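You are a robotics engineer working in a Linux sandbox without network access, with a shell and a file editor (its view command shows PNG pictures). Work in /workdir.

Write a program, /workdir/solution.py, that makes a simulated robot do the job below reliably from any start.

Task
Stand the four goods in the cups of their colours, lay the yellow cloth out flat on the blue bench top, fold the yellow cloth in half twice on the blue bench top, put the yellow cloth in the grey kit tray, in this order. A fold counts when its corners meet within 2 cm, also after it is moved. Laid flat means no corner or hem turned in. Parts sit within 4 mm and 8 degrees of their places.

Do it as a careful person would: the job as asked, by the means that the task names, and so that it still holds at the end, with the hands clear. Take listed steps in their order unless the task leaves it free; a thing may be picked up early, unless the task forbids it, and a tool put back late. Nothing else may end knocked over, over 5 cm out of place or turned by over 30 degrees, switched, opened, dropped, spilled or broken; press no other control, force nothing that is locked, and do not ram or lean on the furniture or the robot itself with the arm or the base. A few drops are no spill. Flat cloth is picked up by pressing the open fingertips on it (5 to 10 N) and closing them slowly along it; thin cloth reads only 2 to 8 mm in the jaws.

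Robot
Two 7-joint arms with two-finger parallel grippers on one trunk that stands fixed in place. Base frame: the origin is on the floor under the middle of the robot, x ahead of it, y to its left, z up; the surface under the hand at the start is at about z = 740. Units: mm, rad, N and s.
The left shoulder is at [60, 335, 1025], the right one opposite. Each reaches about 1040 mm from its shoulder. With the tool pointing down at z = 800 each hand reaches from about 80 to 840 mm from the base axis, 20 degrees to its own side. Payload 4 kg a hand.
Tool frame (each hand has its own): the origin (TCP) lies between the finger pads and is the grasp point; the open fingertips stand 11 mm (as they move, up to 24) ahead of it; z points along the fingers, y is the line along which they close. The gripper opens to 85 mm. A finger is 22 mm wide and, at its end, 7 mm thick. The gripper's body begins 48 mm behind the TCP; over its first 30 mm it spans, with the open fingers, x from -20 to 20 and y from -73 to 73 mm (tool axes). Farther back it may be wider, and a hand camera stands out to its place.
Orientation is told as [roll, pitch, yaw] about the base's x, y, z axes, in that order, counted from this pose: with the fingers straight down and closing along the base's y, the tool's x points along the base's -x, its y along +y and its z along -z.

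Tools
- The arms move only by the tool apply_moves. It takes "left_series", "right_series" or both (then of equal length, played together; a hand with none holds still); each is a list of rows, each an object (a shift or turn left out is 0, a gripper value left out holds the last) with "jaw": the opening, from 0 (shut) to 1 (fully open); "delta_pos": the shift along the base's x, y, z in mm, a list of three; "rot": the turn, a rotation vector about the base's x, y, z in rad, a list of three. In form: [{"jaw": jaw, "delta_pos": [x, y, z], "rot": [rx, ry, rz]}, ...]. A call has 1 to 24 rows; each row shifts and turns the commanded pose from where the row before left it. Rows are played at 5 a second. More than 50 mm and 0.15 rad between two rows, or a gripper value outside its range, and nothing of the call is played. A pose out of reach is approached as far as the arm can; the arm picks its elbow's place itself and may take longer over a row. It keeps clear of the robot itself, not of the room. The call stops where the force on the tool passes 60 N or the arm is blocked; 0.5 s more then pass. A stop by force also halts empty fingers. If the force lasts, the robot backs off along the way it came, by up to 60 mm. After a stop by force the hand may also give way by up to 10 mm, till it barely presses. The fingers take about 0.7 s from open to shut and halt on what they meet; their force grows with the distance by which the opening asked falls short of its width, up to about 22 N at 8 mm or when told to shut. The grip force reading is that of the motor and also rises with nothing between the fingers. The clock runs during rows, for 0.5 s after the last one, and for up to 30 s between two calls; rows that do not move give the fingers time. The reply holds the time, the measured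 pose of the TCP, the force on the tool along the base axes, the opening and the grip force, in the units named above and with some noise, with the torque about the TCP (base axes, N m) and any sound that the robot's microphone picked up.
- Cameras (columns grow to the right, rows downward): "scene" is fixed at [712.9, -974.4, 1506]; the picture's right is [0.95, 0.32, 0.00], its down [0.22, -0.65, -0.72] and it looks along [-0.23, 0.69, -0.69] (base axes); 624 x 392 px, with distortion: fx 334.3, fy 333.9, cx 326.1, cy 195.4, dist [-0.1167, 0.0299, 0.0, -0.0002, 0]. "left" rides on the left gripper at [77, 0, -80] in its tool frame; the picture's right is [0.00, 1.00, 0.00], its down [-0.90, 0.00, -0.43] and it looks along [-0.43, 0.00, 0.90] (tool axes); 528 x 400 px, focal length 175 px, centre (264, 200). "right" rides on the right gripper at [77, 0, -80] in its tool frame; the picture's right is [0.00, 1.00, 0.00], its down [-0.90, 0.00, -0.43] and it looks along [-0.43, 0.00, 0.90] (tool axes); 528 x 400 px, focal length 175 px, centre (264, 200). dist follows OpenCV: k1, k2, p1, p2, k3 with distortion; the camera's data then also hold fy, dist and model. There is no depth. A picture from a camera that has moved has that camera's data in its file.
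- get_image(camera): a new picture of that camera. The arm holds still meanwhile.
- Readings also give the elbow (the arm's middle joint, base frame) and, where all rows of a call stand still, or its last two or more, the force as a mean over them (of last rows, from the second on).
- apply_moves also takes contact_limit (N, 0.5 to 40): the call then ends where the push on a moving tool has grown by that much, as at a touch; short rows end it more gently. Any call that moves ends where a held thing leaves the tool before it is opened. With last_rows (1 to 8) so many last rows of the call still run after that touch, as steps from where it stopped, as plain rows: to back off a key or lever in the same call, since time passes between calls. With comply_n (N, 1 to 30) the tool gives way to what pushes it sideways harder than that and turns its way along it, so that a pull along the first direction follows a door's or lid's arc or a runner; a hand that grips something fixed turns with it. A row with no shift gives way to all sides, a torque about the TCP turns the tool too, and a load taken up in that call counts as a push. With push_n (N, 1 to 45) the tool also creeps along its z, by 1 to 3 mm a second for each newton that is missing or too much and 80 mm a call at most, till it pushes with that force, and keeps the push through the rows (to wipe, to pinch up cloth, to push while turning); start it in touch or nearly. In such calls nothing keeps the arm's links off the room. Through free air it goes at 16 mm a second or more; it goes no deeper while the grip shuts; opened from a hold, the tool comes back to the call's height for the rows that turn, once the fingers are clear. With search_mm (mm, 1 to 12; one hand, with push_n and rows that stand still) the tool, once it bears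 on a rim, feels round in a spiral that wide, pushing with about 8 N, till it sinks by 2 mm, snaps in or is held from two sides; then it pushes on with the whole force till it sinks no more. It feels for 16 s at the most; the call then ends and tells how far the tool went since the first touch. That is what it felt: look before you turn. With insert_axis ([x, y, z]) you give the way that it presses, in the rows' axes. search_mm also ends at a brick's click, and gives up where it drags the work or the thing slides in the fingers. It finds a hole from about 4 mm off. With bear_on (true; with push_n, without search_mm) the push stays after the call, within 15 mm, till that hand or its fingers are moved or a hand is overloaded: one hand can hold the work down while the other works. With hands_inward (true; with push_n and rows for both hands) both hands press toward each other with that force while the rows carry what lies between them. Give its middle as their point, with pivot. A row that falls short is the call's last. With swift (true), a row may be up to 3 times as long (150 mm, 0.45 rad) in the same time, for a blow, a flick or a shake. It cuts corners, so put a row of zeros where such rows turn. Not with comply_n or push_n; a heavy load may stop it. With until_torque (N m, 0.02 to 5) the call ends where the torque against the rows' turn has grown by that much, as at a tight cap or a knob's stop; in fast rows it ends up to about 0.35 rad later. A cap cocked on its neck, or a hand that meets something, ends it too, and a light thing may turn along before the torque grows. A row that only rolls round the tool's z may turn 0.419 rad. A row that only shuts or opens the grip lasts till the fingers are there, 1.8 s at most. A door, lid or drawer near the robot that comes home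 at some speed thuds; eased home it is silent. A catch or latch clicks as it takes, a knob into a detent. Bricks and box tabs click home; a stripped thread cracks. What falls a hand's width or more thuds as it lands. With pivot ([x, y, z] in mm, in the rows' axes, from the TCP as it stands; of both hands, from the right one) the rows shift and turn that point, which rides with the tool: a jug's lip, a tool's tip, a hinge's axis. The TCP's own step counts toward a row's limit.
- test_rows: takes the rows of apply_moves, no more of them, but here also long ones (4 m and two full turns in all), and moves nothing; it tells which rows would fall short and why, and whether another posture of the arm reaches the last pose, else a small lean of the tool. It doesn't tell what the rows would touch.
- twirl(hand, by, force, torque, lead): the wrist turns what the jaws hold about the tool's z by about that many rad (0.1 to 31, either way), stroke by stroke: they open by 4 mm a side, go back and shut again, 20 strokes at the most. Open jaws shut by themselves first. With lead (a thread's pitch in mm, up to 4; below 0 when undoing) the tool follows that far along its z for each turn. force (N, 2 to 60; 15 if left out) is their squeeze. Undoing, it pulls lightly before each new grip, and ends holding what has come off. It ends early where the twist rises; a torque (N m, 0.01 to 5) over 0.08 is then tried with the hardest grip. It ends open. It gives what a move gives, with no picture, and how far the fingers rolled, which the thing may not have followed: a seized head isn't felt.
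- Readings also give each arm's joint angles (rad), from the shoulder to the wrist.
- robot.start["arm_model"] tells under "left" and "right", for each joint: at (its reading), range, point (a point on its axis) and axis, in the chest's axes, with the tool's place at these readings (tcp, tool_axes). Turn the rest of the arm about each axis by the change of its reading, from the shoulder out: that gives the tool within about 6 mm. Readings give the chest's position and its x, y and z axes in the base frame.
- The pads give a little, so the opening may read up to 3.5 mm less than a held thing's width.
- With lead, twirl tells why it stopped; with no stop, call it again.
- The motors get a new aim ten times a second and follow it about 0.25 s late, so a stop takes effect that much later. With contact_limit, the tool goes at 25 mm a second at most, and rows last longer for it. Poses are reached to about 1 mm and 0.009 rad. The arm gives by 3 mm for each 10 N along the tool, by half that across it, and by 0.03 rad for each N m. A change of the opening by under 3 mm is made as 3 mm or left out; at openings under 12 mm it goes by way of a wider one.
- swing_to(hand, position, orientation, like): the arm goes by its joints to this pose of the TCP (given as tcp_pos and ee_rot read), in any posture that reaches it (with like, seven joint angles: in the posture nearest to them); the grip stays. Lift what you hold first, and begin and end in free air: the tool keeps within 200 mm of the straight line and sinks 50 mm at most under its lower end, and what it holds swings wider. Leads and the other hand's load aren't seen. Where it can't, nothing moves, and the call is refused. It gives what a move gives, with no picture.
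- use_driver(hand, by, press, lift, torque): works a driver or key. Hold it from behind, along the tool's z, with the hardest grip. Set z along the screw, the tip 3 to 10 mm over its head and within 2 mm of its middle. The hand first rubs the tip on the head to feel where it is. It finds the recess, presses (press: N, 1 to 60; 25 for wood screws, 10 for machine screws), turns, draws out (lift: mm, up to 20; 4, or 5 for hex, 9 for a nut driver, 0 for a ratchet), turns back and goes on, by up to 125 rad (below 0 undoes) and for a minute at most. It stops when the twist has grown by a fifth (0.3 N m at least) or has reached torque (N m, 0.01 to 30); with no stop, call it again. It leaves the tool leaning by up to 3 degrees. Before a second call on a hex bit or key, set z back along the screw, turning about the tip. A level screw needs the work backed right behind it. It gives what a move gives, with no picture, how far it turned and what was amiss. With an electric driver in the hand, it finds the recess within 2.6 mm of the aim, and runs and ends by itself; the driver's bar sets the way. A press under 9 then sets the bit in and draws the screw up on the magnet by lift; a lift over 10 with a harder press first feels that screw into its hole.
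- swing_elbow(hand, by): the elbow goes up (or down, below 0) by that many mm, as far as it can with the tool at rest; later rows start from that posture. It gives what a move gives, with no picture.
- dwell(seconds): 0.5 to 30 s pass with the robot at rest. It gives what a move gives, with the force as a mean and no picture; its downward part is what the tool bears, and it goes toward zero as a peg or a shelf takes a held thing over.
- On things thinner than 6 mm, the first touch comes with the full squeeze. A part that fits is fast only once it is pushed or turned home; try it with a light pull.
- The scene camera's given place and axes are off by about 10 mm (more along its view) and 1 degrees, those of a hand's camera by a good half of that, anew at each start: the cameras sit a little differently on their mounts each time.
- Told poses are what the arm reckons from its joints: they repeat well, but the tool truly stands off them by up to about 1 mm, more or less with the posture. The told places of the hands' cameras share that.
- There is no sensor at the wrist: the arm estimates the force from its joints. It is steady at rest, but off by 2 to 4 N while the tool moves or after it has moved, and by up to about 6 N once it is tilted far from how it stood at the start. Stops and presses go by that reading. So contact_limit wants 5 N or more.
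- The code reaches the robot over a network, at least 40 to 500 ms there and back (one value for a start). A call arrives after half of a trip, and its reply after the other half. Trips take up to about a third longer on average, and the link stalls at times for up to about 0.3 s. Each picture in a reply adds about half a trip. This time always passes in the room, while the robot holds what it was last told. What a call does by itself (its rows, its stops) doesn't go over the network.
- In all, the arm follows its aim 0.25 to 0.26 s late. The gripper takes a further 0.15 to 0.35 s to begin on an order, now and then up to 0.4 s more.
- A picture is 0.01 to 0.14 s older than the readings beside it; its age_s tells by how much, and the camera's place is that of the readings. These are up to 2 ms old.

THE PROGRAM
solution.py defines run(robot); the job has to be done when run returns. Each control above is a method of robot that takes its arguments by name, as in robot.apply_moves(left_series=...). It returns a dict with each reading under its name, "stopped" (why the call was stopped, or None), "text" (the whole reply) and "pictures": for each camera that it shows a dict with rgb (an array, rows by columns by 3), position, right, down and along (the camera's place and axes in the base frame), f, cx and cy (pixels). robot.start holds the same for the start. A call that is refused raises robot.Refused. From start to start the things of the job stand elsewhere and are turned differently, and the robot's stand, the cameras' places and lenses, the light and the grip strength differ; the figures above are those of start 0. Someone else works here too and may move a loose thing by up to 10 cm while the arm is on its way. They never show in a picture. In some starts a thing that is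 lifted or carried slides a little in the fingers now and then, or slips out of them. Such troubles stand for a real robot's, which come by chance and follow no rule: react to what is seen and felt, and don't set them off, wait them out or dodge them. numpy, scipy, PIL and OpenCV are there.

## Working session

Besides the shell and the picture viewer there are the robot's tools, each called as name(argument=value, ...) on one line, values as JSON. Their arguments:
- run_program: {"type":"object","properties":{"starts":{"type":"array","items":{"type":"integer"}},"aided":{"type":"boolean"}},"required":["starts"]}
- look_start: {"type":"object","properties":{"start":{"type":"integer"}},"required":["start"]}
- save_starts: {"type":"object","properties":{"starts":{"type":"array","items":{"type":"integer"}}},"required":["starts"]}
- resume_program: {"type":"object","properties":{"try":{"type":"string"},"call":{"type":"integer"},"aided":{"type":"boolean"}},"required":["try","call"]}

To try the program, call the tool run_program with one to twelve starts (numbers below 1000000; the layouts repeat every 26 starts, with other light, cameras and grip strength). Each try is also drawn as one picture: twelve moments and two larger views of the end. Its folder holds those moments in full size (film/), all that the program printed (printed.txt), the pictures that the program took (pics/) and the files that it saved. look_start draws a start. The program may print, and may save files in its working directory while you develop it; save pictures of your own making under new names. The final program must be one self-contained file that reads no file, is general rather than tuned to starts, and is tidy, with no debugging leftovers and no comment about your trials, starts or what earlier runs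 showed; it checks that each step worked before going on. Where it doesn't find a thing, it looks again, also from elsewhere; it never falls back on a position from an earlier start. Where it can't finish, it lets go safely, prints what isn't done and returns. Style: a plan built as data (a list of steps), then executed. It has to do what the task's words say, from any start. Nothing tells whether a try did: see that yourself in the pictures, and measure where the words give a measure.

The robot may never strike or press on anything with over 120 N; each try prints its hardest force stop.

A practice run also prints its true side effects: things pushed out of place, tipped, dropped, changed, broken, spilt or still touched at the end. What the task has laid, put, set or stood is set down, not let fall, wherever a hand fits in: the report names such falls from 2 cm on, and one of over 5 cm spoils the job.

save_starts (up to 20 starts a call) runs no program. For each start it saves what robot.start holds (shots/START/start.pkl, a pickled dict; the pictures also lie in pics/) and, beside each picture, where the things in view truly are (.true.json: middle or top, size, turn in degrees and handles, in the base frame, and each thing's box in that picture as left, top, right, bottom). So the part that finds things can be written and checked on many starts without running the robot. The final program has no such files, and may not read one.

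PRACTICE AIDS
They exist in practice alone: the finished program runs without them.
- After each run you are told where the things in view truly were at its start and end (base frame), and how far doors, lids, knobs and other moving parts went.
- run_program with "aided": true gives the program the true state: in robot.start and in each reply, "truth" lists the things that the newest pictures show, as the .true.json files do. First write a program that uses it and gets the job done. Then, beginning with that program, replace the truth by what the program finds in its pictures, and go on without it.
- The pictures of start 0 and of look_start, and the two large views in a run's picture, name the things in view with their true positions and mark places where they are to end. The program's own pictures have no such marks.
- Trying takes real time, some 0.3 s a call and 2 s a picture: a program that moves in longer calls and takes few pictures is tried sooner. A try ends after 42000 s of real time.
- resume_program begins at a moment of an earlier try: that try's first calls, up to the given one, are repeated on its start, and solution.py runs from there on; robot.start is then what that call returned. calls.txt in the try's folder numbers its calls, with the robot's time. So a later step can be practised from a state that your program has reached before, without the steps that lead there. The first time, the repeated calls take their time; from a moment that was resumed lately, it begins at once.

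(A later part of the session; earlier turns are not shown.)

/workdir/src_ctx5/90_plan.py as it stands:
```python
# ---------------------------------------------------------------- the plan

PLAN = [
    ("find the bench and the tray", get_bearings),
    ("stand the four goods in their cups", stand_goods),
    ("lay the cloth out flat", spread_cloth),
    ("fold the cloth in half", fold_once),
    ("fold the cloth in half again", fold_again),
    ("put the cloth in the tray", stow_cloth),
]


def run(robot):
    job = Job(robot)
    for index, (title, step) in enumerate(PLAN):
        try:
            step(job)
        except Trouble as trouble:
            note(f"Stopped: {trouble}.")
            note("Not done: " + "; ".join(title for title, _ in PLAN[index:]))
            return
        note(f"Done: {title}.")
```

```bash
cd /workdir && cat src/90_plan.py exp/dbg.py dev/build.sh dev/hook.py
```

```text
# ---------------------------------------------------------------- the plan

def stand_clear(job):
    """Check that the goods still stand in their cups, and take the hands away."""
    check_cups(job)
    if len(job.seated) < len(GOODS):
        stand_goods(job)
    job.shift(PARKED)


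def leave_cloth(job):
    free_hands(job)
    look_at_cloth(job)


# After trouble in a step, the hands let go by its release and it is tried again; if the cloth is spoilt,
# the plan goes on so many steps back.
Step = namedtuple("Step", "title action release back tries")

PLAN = [
    Step("find the bench and the tray", get_bearings, Job.unwind, back=0, tries=2),
    Step("stand the four goods in their cups", stand_goods, free_carrier, back=0, tries=3),
    Step("lay the cloth out flat", spread_cloth, free_hands, back=0, tries=2),
    Step("fold the cloth in half", fold_once, leave_cloth, back=1, tries=7),
    Step("fold the cloth in half again", fold_again, leave_cloth, back=2, tries=6),
    Step("put the cloth in the tray", stow_cloth, leave_cloth, back=3, tries=5),
    Step("check the tray and stand clear", stand_clear, free_carrier, back=0, tries=2),
]


def run(robot):
    job, index, failures = Job(robot), 0, [0] * len(PLAN)
    while index < len(PLAN):
        step = PLAN[index]
        try:
            step.action(job)
            note(f"Done: {step.title}.")
            index += 1
        except Trouble as trouble:
            note(f"Could not {step.title}: {trouble}.")
            with contextlib.suppress(Trouble):
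                step.release(job)
            failures[index] += 1
            if failures[index] == step.tries:
                with contextlib.suppress(Trouble):
                    job.shift(PARKED)
                note("Not done: " + "; ".join(step.title for step in PLAN[index:]) + ".")
                return
            index -= step.back if isinstance(trouble, Spoilt) else 0
# ======== dev helpers for the cloth stage
import os
_LIMIT = 1400
VAR = dict(slide=6.0, bitel=20.0, gap=13.0, inset=18.0, flopz=0.0, closest=256.0, leftz=4.0, rest=-15.0, pushes=(7.0, 11.0, 15.0), bite=23.0, slack=1.0, splay=0.7, flop=40.0, trip=5.0, lee=8.0, pics=True)
def truth(job):
    for e in _LOG[::-1]:
        for t in e[1].get('truth') or []:
            if 'own_corners' in t: return t
def debug_tell(job, label, outline=None):
    t = truth(job)
    if not t: note(label, 'call', len(_LOG) - 1); return
    c = np.array(t['own_corners'])
    d = [norm(c[k] - c[(k + 1) % 4]) for k in range(4)] + [norm(c[0] - c[2]), norm(c[1] - c[3])]
    note(label, 'call', len(_LOG) - 1, c.astype(int).tolist(), np.round(d).astype(int).tolist(), 'open', t['lies_open'], 'top', t['top_z'], 'err %.0f/%.0f' % (max(d), max(norm((a - b)[:2]) for a in c for b in c)))
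def debug_look(job, hands, label):
    t = truth(job); a = job.arms
    if t:
        c = np.array(t['own_corners']); c = c[np.argsort(c[:, 2])]
        note('res', label, 'call', len(_LOG), 'rel', (c - a.tip('right')).round().astype(int).tolist(), 'jaws', a.opening('right'), a.opening('left'), 'tip', a.tip('right').round(), 'F', a.force('right').round())
    if VAR['pics']:
        for h in hands.split(): job.look(h)
def debug_corner(job, k, gap):
    note('corner', len(_LOG) - 1, k, gap)
def debug_hold(hold, lay, kind='fold'):
    note('hold', len(_LOG) - 1, {h: [*np.round(g.xy, 1).tolist(), round(float(g.yaw), 2), g.opening] for h, g in hold.grips.items()}, 'span', hold.span, 'lay', lay.end, lay.direction, round(norm(lay.end - lay.stops[0].middle)), kind, 'slack', hold.slack, 'drag' if lay.over_edge else 'land')
def debug_stroke(poses, push=0):
    note('stroke', [[(p.pos + p.rot[:, 2] * fingertip(0.0))[:2].round().astype(int).tolist() for p in path] for path in poses.values()], 'comfort', 0, [round(slant(p[0]), 2) for p in poses.values()])
def soft_goods(job):
    try: stand_goods(job)
    except Trouble as t: note('goods failed', t); free_carrier(job)
PLAN[1] = PLAN[1]._replace(action=soft_goods)
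#!/bin/bash
# usage: build.sh [extra files inserted before the hook]
cd /workdir; (for f in src/*.py "$@" dev/hook.py; do cat $f; echo; echo; done) > solution.py; python3 -m py_compile solution.py
# ======== dev only
import pickle as _pk, time as _tm, traceback as _tb
np.set_printoptions(precision=2, suppress=True, linewidth=220)
_f = open('dbg.txt', 'w'); _LOG = []
def _fmt(x):
    if isinstance(x, (float, np.floating)): return '%.2f' % x
    if isinstance(x, (Tray, Bench)): return str(np.array(x))
    return str(x)
def debug(*a): print('   ', *map(_fmt, a), file=_f, flush=True)
def note(*a): print('##', *map(_fmt, a), file=_f, flush=True)
class _Rec:
    def __init__(s, r): s._r = r; s.start = r.start; s.Refused = r.Refused; _LOG.append(('start', r.start, {}))
    def __getattr__(s, n):
        def f(**k):
            t = _tm.time(); r = getattr(s._r, n)(**k); _LOG.append((n, r, k))
            o = {a: b for a, b in k.items() if 'series' not in a}
            if 'left_tcp_pos' in r:
                hs = [h for h in HANDS if h + '_series' in k or k.get('hand') == h]
                print(len(_LOG) - 1, 't%.1f' % r['t'], n if n != 'apply_moves' else 'mv%d' % len(k[hs[0] + '_series']), o or '',
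                      *['%s%s w%.1f F%s e%d' % (h[0], np.round(r[h + '_tcp_pos']).astype(int).tolist(), r[h + '_gripper_width'], np.round(r[h + '_contact_force']).astype(int).tolist(), r[h + '_elbow'][1]) for h in hs],
                      r['stopped'] or '', *[f'{a}: {b}' for a, b in r.items() if 'reach' in a or 'sound' in a or 'heard' in a], file=_f, flush=True)
            else: print(len(_LOG) - 1, n, o, file=_f, flush=True)
            if r.get('t', 0) > globals().get('_LIMIT', 1e9): raise RuntimeError('dev time limit')
            return r
        return f
_run = run
_JOBS = []; _init0 = Job.__init__
def _init1(self, robot): _JOBS.append(self); _init0(self, robot)
Job.__init__ = _init1
def run(robot):
    t = _tm.time()
    try: _run(_Rec(robot))
    except Exception: print(_tb.format_exc(), file=_f, flush=True); print('CRASH')
    finally:
        print('wall %.0f cpu %.0f' % (_tm.time() - t, _tm.process_time()), file=_f, flush=True)
        _pk.dump(_LOG, open('log.pkl', 'wb'))
        j = _JOBS[0]
        _pk.dump(dict(cams={h: vars(c) for h, c in j.cameras.items()}, bench=tuple(j.bench), tray=tuple(j.tray)), open('job.pkl', 'wb'))
```

```bash
cd /workdir && cat src/10_head.py src/20_arms.py src/50_job.py
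```

```text
"""Stand four goods in their cups, spread a cloth, fold it twice and lay it in the tray.

Lengths are in mm and angles in rad, in the robot's base frame unless said otherwise.
The job is the list PLAN at the end of this file; run() works through it.
"""
import contextlib
import itertools
from collections import namedtuple
from functools import cached_property

import cv2
import numpy as np
from scipy.ndimage import gaussian_filter1d, map_coordinates, minimum_filter1d
from scipy.optimize import least_squares
from scipy.spatial.transform import Rotation

HANDS = ("left", "right")
SIDE = {"left": 1.0, "right": -1.0}
UP = np.array([0.0, 0.0, 1.0])
BENCH_Z = 740.0


class Trouble(Exception):
    """A step cannot go on as planned."""


class Spoilt(Trouble):
    """The cloth has lost its shape and has to be spread anew."""


def note(*words):
    """Tell how the job is going."""
    print(*words)


def norm(v):
    return float(np.linalg.norm(v))


def unit(v):
    v = np.asarray(v, float)
    return v / max(norm(v), 1e-9)


def wrap(angle):
    return (angle + np.pi) % (2 * np.pi) - np.pi


def heading(v):
    return float(np.arctan2(v[1], v[0]))


def along(angle):
    return np.array([np.cos(angle), np.sin(angle)])


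def across(v):
    """A level vector turned a quarter turn to the left."""
    return np.array([-v[1], v[0]])


def turned(v, angle):
    """Level vectors (one or many) turned to the left."""
    return np.asarray(v, float) @ np.array([along(angle), across(along(angle))])


def at(xy, z):
    """Level coordinates (one point or many) raised to a height."""
    xy = np.asarray(xy, float)[..., :2]
    return np.concatenate([xy, np.broadcast_to(np.asarray(z, float)[..., None], xy.shape[:-1] + (1,))], -1)


def turn(rotvec):
    return Rotation.from_rotvec(rotvec).as_matrix()
# ---------------------------------------------------------------- arms

FINGERS_DOWN = np.diag([-1.0, 1.0, -1.0])
JAW_MAX = 85.0
UPPER_ARM, FOREARM, WRIST_TO_TCP = 421.0, 314.0, 309.5
SHOULDER = {hand: np.array([60.0, 335.0 * SIDE[hand], 1025.0]) for hand in HANDS}

Pose = namedtuple("Pose", "pos rot jaw", defaults=(None, None, None))
Posture = namedtuple("Posture", "elbow wrist span bend roll")


def fingertip(opening):
    """How far the fingertips stand ahead of the TCP; they swing forward as they shut."""
    return np.sqrt(57.5 ** 2 - (opening / 2 - 5.5) ** 2) - 33.0


def tool(yaw, pitch=0.0, lean=(0.0, 0.0)):
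    """Tool axes: pitched about the closing line, turned by yaw, then leant so that the fingers
    point toward the level vector lean, by its length."""
    return turn([lean[1], -lean[0], 0.0]) @ turn(UP * yaw) @ turn([0.0, pitch, 0.0]) @ FINGERS_DOWN


def yaw_of(rot):
    return heading(rot[:, 1]) - np.pi / 2


def posture(hand, pos, rot):
    """Roughly how the arm stands at a pose, with the elbow up."""
    wrist = pos - WRIST_TO_TCP * rot[:, 2] - SHOULDER[hand]
    span = min(norm(wrist), UPPER_ARM + FOREARM - 1.0)
    out = unit(wrist)
    ahead = (span ** 2 + UPPER_ARM ** 2 - FOREARM ** 2) / (2 * span)
    elbow = ahead * out + np.sqrt(max(UPPER_ARM ** 2 - ahead ** 2, 0.0)) * unit(UP - out * out[2])
    forearm = unit(span * out - elbow)
    hinge = unit(np.cross(forearm, rot[:, 2]))
    roll = np.arctan2(-SIDE[hand] * hinge @ rot[:, 0], -hinge @ rot[:, 1])
    bend = np.arccos(np.clip(forearm @ rot[:, 2], -1, 1))
    return Posture(SHOULDER[hand] + elbow, SHOULDER[hand] + wrist, norm(wrist), float(bend), float(roll))


def ease(hand, pos, rot):
    """How far a pose lies inside the arm's comfortable range, in mm (below 0: outside it)."""
    _, _, span, bend, roll = posture(hand, pos, rot)
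    return min(722.0 - span, span - 275.0, 200 * (1.92 - bend), 200 * (bend - 0.3), 200 * (2.95 - abs(roll)))


def roll_room(hand, poses):
    """Like ease, for the wrist's roll on the way through several poses."""
    return 200 * (2.95 - np.abs(np.unwrap([posture(hand, pose.pos, pose.rot).roll for pose in poses])).max())


def arm_gap(poses):
    """Roughly the least distance between the two arms."""
    balls = []
    for hand, pose in poses.items():
        elbow, wrist = posture(hand, pose.pos, pose.rot)[:2]
        middles = np.r_[np.linspace(pose.pos - 60 * pose.rot[:, 2], wrist, 7), np.linspace(wrist, elbow, 8),
                        pose.pos + np.array([[75.0, 0, -87], [62, 0, -150]]) @ pose.rot.T]
        balls.append((middles, np.r_[60, 60, 60, 62, 66, 70, 70, [60] * 8, 36, 45]))
    (a, radii_a), (b, radii_b) = balls
    return float((np.linalg.norm(a[:, None] - b, axis=2) - radii_a[:, None] - radii_b).min())


def drawn_in(hand, pose):
    """The pose moved level toward the shoulder as far as the arm's length requires."""
    wrist = pose.pos - WRIST_TO_TCP * pose.rot[:, 2] - SHOULDER[hand]
    excess = norm(wrist[:2]) - np.sqrt(max(728.0 ** 2 - wrist[2] ** 2, 0.0))
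    return pose._replace(pos=pose.pos - max(excess, 0.0) * unit(at(wrist, 0.0)))


class Chain:
    """One arm's joints. It follows a path with the least joint motion, so its elbow wanders."""

    def __init__(self, model, chest):
        self.at, self.ranges, self.points, self.axes, self.tcp = (np.array(model[key], float)
                                                                  for key in ("at", "range", "point", "axis", "tcp"))
        self.chest = np.array(chest, float)

    def frames(self, joints):
        """A point on each joint's axis, these axes, and the TCP."""
        rot, shift, points, axes = np.eye(3), self.chest, [], []
        for point, axis, own in zip(self.points, self.axes, turn(self.axes * (joints - self.at)[:, None])):
            points.append(rot @ point + shift)
            axes.append(rot @ axis)
            rot = rot @ own
            shift = points[-1] - rot @ point
        return np.array(points), np.array(axes), rot @ self.tcp + shift

    def after(self, joints, row):
        """The joints after a row."""
        for _ in range(3):
            points, axes, tcp = self.frames(joints)
            jacobian = np.c_[np.cross(axes, tcp - points) / 1000, axes]
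            twist = np.r_[np.divide(row["delta_pos"], 1000), row["rot"]] / 3
            joints = joints + jacobian @ np.linalg.solve(jacobian.T @ jacobian + 1e-5 * np.eye(6), twist)
        return joints

    def strays(self, joints, wall):
        """Whether the elbow should be brought back to its highest place: near the side wall, a joint's end or a straight wrist,
        or when it has swung far, the hand is in free air and the upper arm would not then stand upright."""
        points, _, tcp = self.frames(joints)
        elbow, out = points[3] - points[1], unit(points[5] - points[1])
        aside = elbow - (elbow @ out) * out
        top = unit(UP - out * out[2])
        highest, swivel = elbow - aside + norm(aside) * top, np.arccos(np.clip(unit(aside) @ top, -1, 1))
        if points[3][1] > wall - 85 and elbow[1] > highest[1] + 20:
            return True
        if (np.abs(self.ranges - joints[:, None]).min() < 0.1 or joints[5] < 0.35) and swivel > 0.15:
            return True
        return swivel > 0.35 and norm(aside) > 90 and tcp[2] > BENCH_Z + 85 and highest[:2] @ unit(out[:2]) > 110


class Arms:
    """Moves the hands along straight legs between absolute poses and keeps the latest readings."""

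    def __init__(self, robot):
        self.robot = robot
        self.state = robot.start
        self.chains = {hand: Chain(self.state["arm_model"][hand], self.state["chest position"]) for hand in HANDS}
        self.side_wall, self.cramped = np.inf, set()

    def pos(self, hand):
        return np.array(self.state[hand + "_tcp_pos"], float)

    def rot(self, hand):
        return Rotation.from_euler("xyz", self.state[hand + "_ee_rot"]).as_matrix() @ FINGERS_DOWN

    def opening(self, hand):
        return float(self.state[hand + "_gripper_width"])

    def tip(self, hand):
        return self.pos(hand) + self.rot(hand)[:, 2] * fingertip(self.opening(hand))

    def force(self, hand):
        return np.array(self.state.get(hand + "_mean force", self.state[hand + "_contact_force"]), float)

    def call(self, control, **arguments):
        try:
            self.state = getattr(self.robot, control)(**arguments)
        except self.robot.Refused as refusal:
            raise Trouble(f"{control} was refused: {refusal}") from refusal
        return self.state

    @staticmethod
    def _turns(hand, start, goal, joint):
        """Split a change of orientation into a roll about the tool's axis, taken the way round that
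        the last joint allows from its present angle, and a tilt."""
        tilt = np.cross(start.rot[:, 2], goal.rot[:, 2])
        tilt = unit(tilt) * np.arctan2(norm(tilt), start.rot[:, 2] @ goal.rot[:, 2])
        rest = start.rot.T @ turn(-tilt) @ goal.rot
        roll = np.arctan2(rest[1, 0], rest[0, 0])
        if abs(roll) > 0.7:
            change = posture(hand, goal.pos, goal.rot).roll - joint
            roll += 2 * np.pi * np.round((SIDE[hand] * change - roll) / (2 * np.pi))
        return roll, tilt

    def trace(self, legs):
        """The poses, row by row, of legs given as dicts: hand -> Pose, 'step' (mm a row), 'rows' (at least)."""
        hands = [hand for hand in HANDS if any(hand in leg for leg in legs)]
        path = {hand: [Pose(self.pos(hand), self.rot(hand))] for hand in hands}
        joints = {hand: self.state[hand + "_joint angles"][6] for hand in hands}
        for leg in legs:
            count, changes = leg.get("rows", 1), {}
            for hand in hands:
                start, goal = path[hand][-1], leg.get(hand, Pose())
                goal = Pose(start.pos if goal.pos is None else np.asarray(goal.pos, float),
                            start.rot if goal.rot is None else goal.rot, goal.jaw)
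                roll, tilt = self._turns(hand, start, goal, joints[hand])
                changes[hand] = start, goal, roll, tilt
                count = max(count, int(np.ceil(norm(goal.pos - start.pos) / leg.get("step", 48.0))),
                            int(np.ceil(np.hypot(roll, norm(tilt)) / 0.145)))
            for count in itertools.count(count):
                rows = {hand: [drawn_in(hand, Pose(start.pos + share * (goal.pos - start.pos),
                                                   turn(share * tilt) @ start.rot @ turn(UP * share * roll), goal.jaw))
                               for share in np.arange(1, count + 1) / count]
                        for hand, (start, goal, roll, tilt) in changes.items()}
                if all(norm(a.pos - b.pos) < 49.5 for h in hands for a, b in zip(path[h][-1:] + rows[h], rows[h])):
                    break
            for hand in hands:
                path[hand] += rows[hand]
                joints[hand] = np.unwrap([joints[hand]] + [posture(hand, pose.pos, pose.rot).roll for pose in rows[hand]])[-1]
        return path

    def _steady_rows(self, hand, rows, least):
        """How many of the rows, and at least so many, can be played before the elbow strays."""
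        joints = np.array(self.state[hand + "_joint angles"], float)
        for count, row in enumerate(rows):
            if count >= least and self.chains[hand].strays(joints, self.side_wall):
                return count
            joints = self.chains[hand].after(joints, row)
        return len(rows)

    def move(self, *legs, **options):
        """Play the legs, and raise the elbows on the way where they stray. Returns why the robot stopped
        or fell short, or None."""
        series = {}
        for hand, poses in self.trace(legs).items():
            rows = series[hand] = []
            for before, after in zip(poses, poses[1:]):
                rows.append({"delta_pos": (after.pos - before.pos).tolist(),
                             "rot": Rotation.from_matrix(after.rot @ before.rot.T).as_rotvec().tolist()})
                if after.jaw is not None:
                    rows[-1]["jaw"] = float(np.clip(after.jaw / JAW_MAX, 0.0, 1.0))
        least = dict.fromkeys(series, 24 if options else 1)
        while total := len(next(iter(series.values()))):
            size = int(np.ceil(total / np.ceil(total / 24)))
            steady = {hand: self._steady_rows(hand, rows[:size], least[hand]) for hand, rows in series.items()}
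            count = min(steady.values())
            reply = self.call("apply_moves", **{hand + "_series": rows[:count] for hand, rows in series.items()}, **options)
            short = [key for key in reply if "out of reach" in key]
            self.cramped |= {hand for hand in series if any(hand in key for key in short) or reply[hand + "_joint angles"][5] < 0
                             or "blocked" in (reply["stopped"] or "")}
            if reply["stopped"] or short:
                return reply["stopped"] or short[0]
            for hand in series:
                if steady[hand] < min(size, count + 3):
                    if self.call("swing_elbow", hand=hand, by=200.0)["stopped"]:
                        return self.state["stopped"]
                    least[hand] = 2 if norm(np.subtract(self.state[hand + "_elbow"], reply[hand + "_elbow"])) > 10 else 8
                series[hand] = series[hand][count:]
        return None
# ---------------------------------------------------------------- what the robot knows, and looking around

def hand_boxes(opening):
    """The hand as boxes in tool axes: their middles and half sizes."""
    tip, half = fingertip(opening), opening / 2
    spans = [((-20, 20), (-max(half + 31, 58), max(half + 31, 58)), (-78, -48)),    # body
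             ((-42, 42), (-62, 62), (-105, -78)),
             ((-62, 46), (-46, 46), (-330, -105)),                                # wrist
             ((35, 108), (-16, 16), (-112, -62)),                                 # camera
             ((35, 95), (-48, 48), (-180, -120))]
    for s in (-1, 1):
        spans += [((-11, 11), sorted((s * half, s * (half + 9))), (tip - 22, tip)),
                  ((-13, 13), sorted((s * half, s * (half + 17))), (tip - 42, tip - 22)),
                  ((-20, 20), sorted((s * half, s * (half + 31))), (-48, tip - 42))]
    spans = np.array(spans, float)
    return spans.mean(2), (spans[..., 1] - spans[..., 0]) / 2


def hand_corners(pose):
    middles, halves = hand_boxes(pose.jaw)
    signs = np.array(list(itertools.product((-1, 1), repeat=3)))
    return pose.pos + (middles[:, None] + halves[:, None] * signs).reshape(-1, 3) @ pose.rot.T


def hand_gap(pose, points, boxes=slice(None)):
    """The least distance from the hand to any of the points."""
    if not len(points):
        return 99.0
    middles, halves = hand_boxes(pose.jaw)
    over = np.abs(((points - pose.pos) @ pose.rot)[:, None] - middles[boxes]) - halves[boxes]
    return float((np.linalg.norm(np.maximum(over, 0), axis=2) + np.minimum(over.max(2), 0)).min())


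TRAVEL_Z = BENCH_Z + 135  # fingertips at this height pass over every good


def above(pose, z=TRAVEL_Z):
    """The pose raised until the lowest part of the hand is at z."""
    return pose._replace(pos=pose.pos + UP * (z - hand_corners(pose)[:, 2].min()))


class Job:
    """The robot together with all that it has found out."""

    def __init__(self, robot):
        self.robot, self.arms = robot, Arms(robot)
        self.cameras, self.views = {}, []
        for hand in HANDS:
            picture = robot.start["pictures"][hand]
            self.cameras[hand] = Camera(picture, self.arms.pos(hand))
            self.cameras[hand].balance(picture)
            self.views.append(View(hand, self.cameras[hand], picture, self.arms.pos(hand)))
        self.bench = self.tray = None
        self.goods, self.load = {}, None
        self.seated, self.lost, self.upset = set(), set(), set()    # colours of goods
        self.heap = np.zeros((0, 3))
        self.cloth = self.crease = None      # the cloth's outline, and the side of it that is its last fold
        self.cloth_place = np.array([500.0, 200.0])
        self.overhang = False                # whether held cloth may hang beyond the bench's edge
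        self.missed_folds = 0

    def look(self, hand):
        picture = self.robot.get_image(camera=hand)["pictures"][hand]
        self.views = self.views[-15:] + [View(hand, self.cameras[hand], picture, self.arms.pos(hand))]
        return self.views[-1]

    def pose(self, hand):
        return Pose(self.arms.pos(hand), self.arms.rot(hand), self.arms.opening(hand))

    def go(self, *legs, **options):
        """Move, and treat any stop as trouble."""
        stopped = self.arms.move(*legs, **options)
        if stopped:
            raise Trouble(stopped)

    def draw_back(self, leg):
        """Move open hands off the cloth; that it leaves them on the way is no trouble."""
        if self.arms.move(leg):
            self.go(leg)

    def rise(self, hand):
        """A leg straight up to where the hand passes over all goods, if it is not there yet."""
        here = self.pose(hand)
        return {hand: Pose(at(here.pos, max(here.pos[2], above(here).pos[2])))}

    def travel(self, hand, goal):
        """Legs that take the empty hand over everything to a pose above the goods."""
        start = self.rise(hand)[hand].pos
        path = self.arms.trace([{hand: Pose(start)}, {hand: goal}])[hand]
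        lowest = min(hand_corners(pose._replace(jaw=goal.jaw))[:, 2].min() for pose in path if pose.pos[2] > start[2] - 1 or pose.jaw is not None)
        extra = UP * max(0.0, TRAVEL_Z - 5 - lowest)
        return [{hand: Pose(start + extra)}, {hand: goal._replace(pos=goal.pos + extra)}, {hand: goal}]

    def shift(self, goals):
        """Take both hands over the goods to their goals: together, or one after the other if that keeps the arms apart."""
        def gap(legs):
            path = self.arms.trace(legs)
            return min(15.0, *(arm_gap(dict(zip(HANDS, poses))) for poses in zip(path["left"][1:], path["right"][1:])))

        rise = {**self.rise("left"), **self.rise("right")}
        orders = [[goals]] + [[{hand: goals[hand]} for hand in order] for order in itertools.permutations(HANDS)]
        self.go(*max(([rise] + legs for legs in orders), key=gap), {})

    def unwind(self):
        """Lift each empty hand whose arm has fallen short of a pose, been blocked or bent its wrist the wrong way,
        and swing that arm back to how it stood at first."""
        start = self.robot.start
        for hand in sorted(self.arms.cramped):
            self.arms.move({hand: Pose(at(self.arms.pos(hand), max(self.arms.pos(hand)[2], TRAVEL_Z + 80)))})
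            if self.arms.pos(hand)[2] > TRAVEL_Z + 60:
                with contextlib.suppress(Trouble):
                    self.arms.call("swing_to", hand=hand, position=list(start[hand + "_tcp_pos"]),
                                   orientation=list(start[hand + "_ee_rot"]), like=list(start[hand + "_joint angles"]))
        self.arms.cramped.clear()

    def look_from(self, hand, pose):
        self.go(*self.travel(hand, pose), {})
        return self.look(hand)

    def wall_gap(self, pose):
        """The least distance from the hand to the walls behind and left of the bench."""
        return float(self.bench.margins(hand_corners(pose))[:, [1, 3]].min())

    def obstacles(self, without=None):
        """Points on the tray and on the goods."""
        ahead, left = (np.linspace(-half, half, int(half / 4)) for half in TRAY_HALF)
        rim = [self.tray.point(u, v) for u in ahead for v in left[[0, -1]]]
        rim += [self.tray.point(u, v) for u in (ahead[0], CUP_ROW - 35, ahead[-1]) for v in left]
        cups = [self.tray.cup(colour) + (radius + 2) * circle(16) for colour, (_, radius) in CUPS.items()]
        goods = [placing.cloud() for colour, placing in self.goods.items() if colour != without]
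        return np.concatenate([at(rim, TRAY_RIM_Z), at(np.concatenate(cups), CUP_RIM_Z)] + goods)

    def resting(self, hand):
        """A pose high up at the hand's own side, out of the other hand's way."""
        y = min(self.bench.left - 190, 340.0) if hand == "left" else -400.0
        return Pose(np.array([400.0, y, 1080.0]), tool(SIDE[hand] * 1.2), JAW_MAX)


def viewpoint(hand, xy, z, yaw, pitch=0.0):
    """A pose from which the hand's camera has xy well in view, drawn in until the arm reaches it."""
    rot = tool(yaw, pitch)
    pos = at(xy, z) + at(along(yaw), 0.0) * (77 - (z + 80 - BENCH_Z) * np.tan(0.36 - pitch))
    for _ in range(60):
        if ease(hand, pos, rot) > 0:
            break
        outward = unit(at(pos - SHOULDER[hand], 0.0))
        pos = pos + 10 * outward * (1 if norm((pos - SHOULDER[hand])[:2]) < 450 else -1)
    return Pose(pos, rot, JAW_MAX)


def facing(hand, xy, twist):
    """The yaw that points away from the hand's shoulder toward xy, twisted the way that its wrist turns."""
    return heading(xy - SHOULDER[hand][:2]) + SIDE[hand] * twist


def bench_tour(job, height=1020.0):
    """Pictures from above that together cover the bench."""
    bench = job.bench
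    for hand, y in (("right", bench.right + 250), ("right", bench.right + 500), ("left", bench.left - 280)):
        for x in (bench.near + 180, bench.far - 150):
            xy = np.array([x, y])
            other = HANDS[hand == "left"]
            job.go({hand: Pose(at(job.arms.pos(hand), max(job.arms.pos(hand)[2], TRAVEL_Z + 40)))},
                   {hand: viewpoint(hand, xy, height, facing(hand, xy, 0.5)), other: job.resting(other)}, {})
            yield job.look(hand)


def trace_heap(views, bench):
    """Points that are yellow in every picture that shows them."""
    grid = np.stack(np.meshgrid(np.arange(bench.near, bench.far, 12.0), np.arange(bench.right, bench.left, 12.0),
                                BENCH_Z + np.array([8.0, 30, 50, 70])), -1).reshape(-1, 3)
    yellow, bare = np.zeros(len(grid)), np.zeros(len(grid))
    for view in views:
        pixels = view.project(grid)
        yellow += view.inside(pixels) * sample(view.mask("yellow"), pixels)
        bare += view.inside(pixels) * sample(view.mask("blue"), pixels)
    return grid[(yellow > 1.5) & (bare < 0.5)]


def get_bearings(job):
    """Look at the cups and the bench's edges from several poses, and calibrate both cameras on them."""
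    job.bench = rough_bench(job.views)
    job.arms.side_wall = job.bench.left
    found = next(filter(None, map(spot_cups, itertools.chain(job.views[-1:], bench_tour(job)))), None)
    if not found:
        raise Trouble("the tray's cups were not found")
    job.tray = found[0]
    for _ in range(3):
        cups = job.tray.point(CUP_ROW, 0)
        end = np.array([(job.bench.near + job.bench.far) / 2 - 60, job.bench.left - 230])
        views = []
        for z, twist, pitch in ((1000, 0.25, 0.0), (880, 0.25, 0.25), (880, 1.6, 0.1), (880, 3.1, 0.1)):
            left = Pose(at([np.clip(end[0], 420, 600), min(end[1], 330)], z + 15), tool(twist + 0.4 * (twist < 3), 0.0), JAW_MAX)
            job.go({"right": viewpoint("right", cups, z, facing("right", cups, twist), pitch), "left": left}, {})
            views += [job.look(hand) for hand in HANDS]
        job.bench, job.tray, agreement = calibrate(views, job.cameras)
        if agreement > 0.85:
            job.arms.side_wall = job.bench.left
            job.heap = trace_heap(views, job.bench)
            if len(job.heap):
                job.cloth_place = job.heap[:, :2].mean(0)
            return
    raise Trouble("the cameras could not be calibrated")
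```

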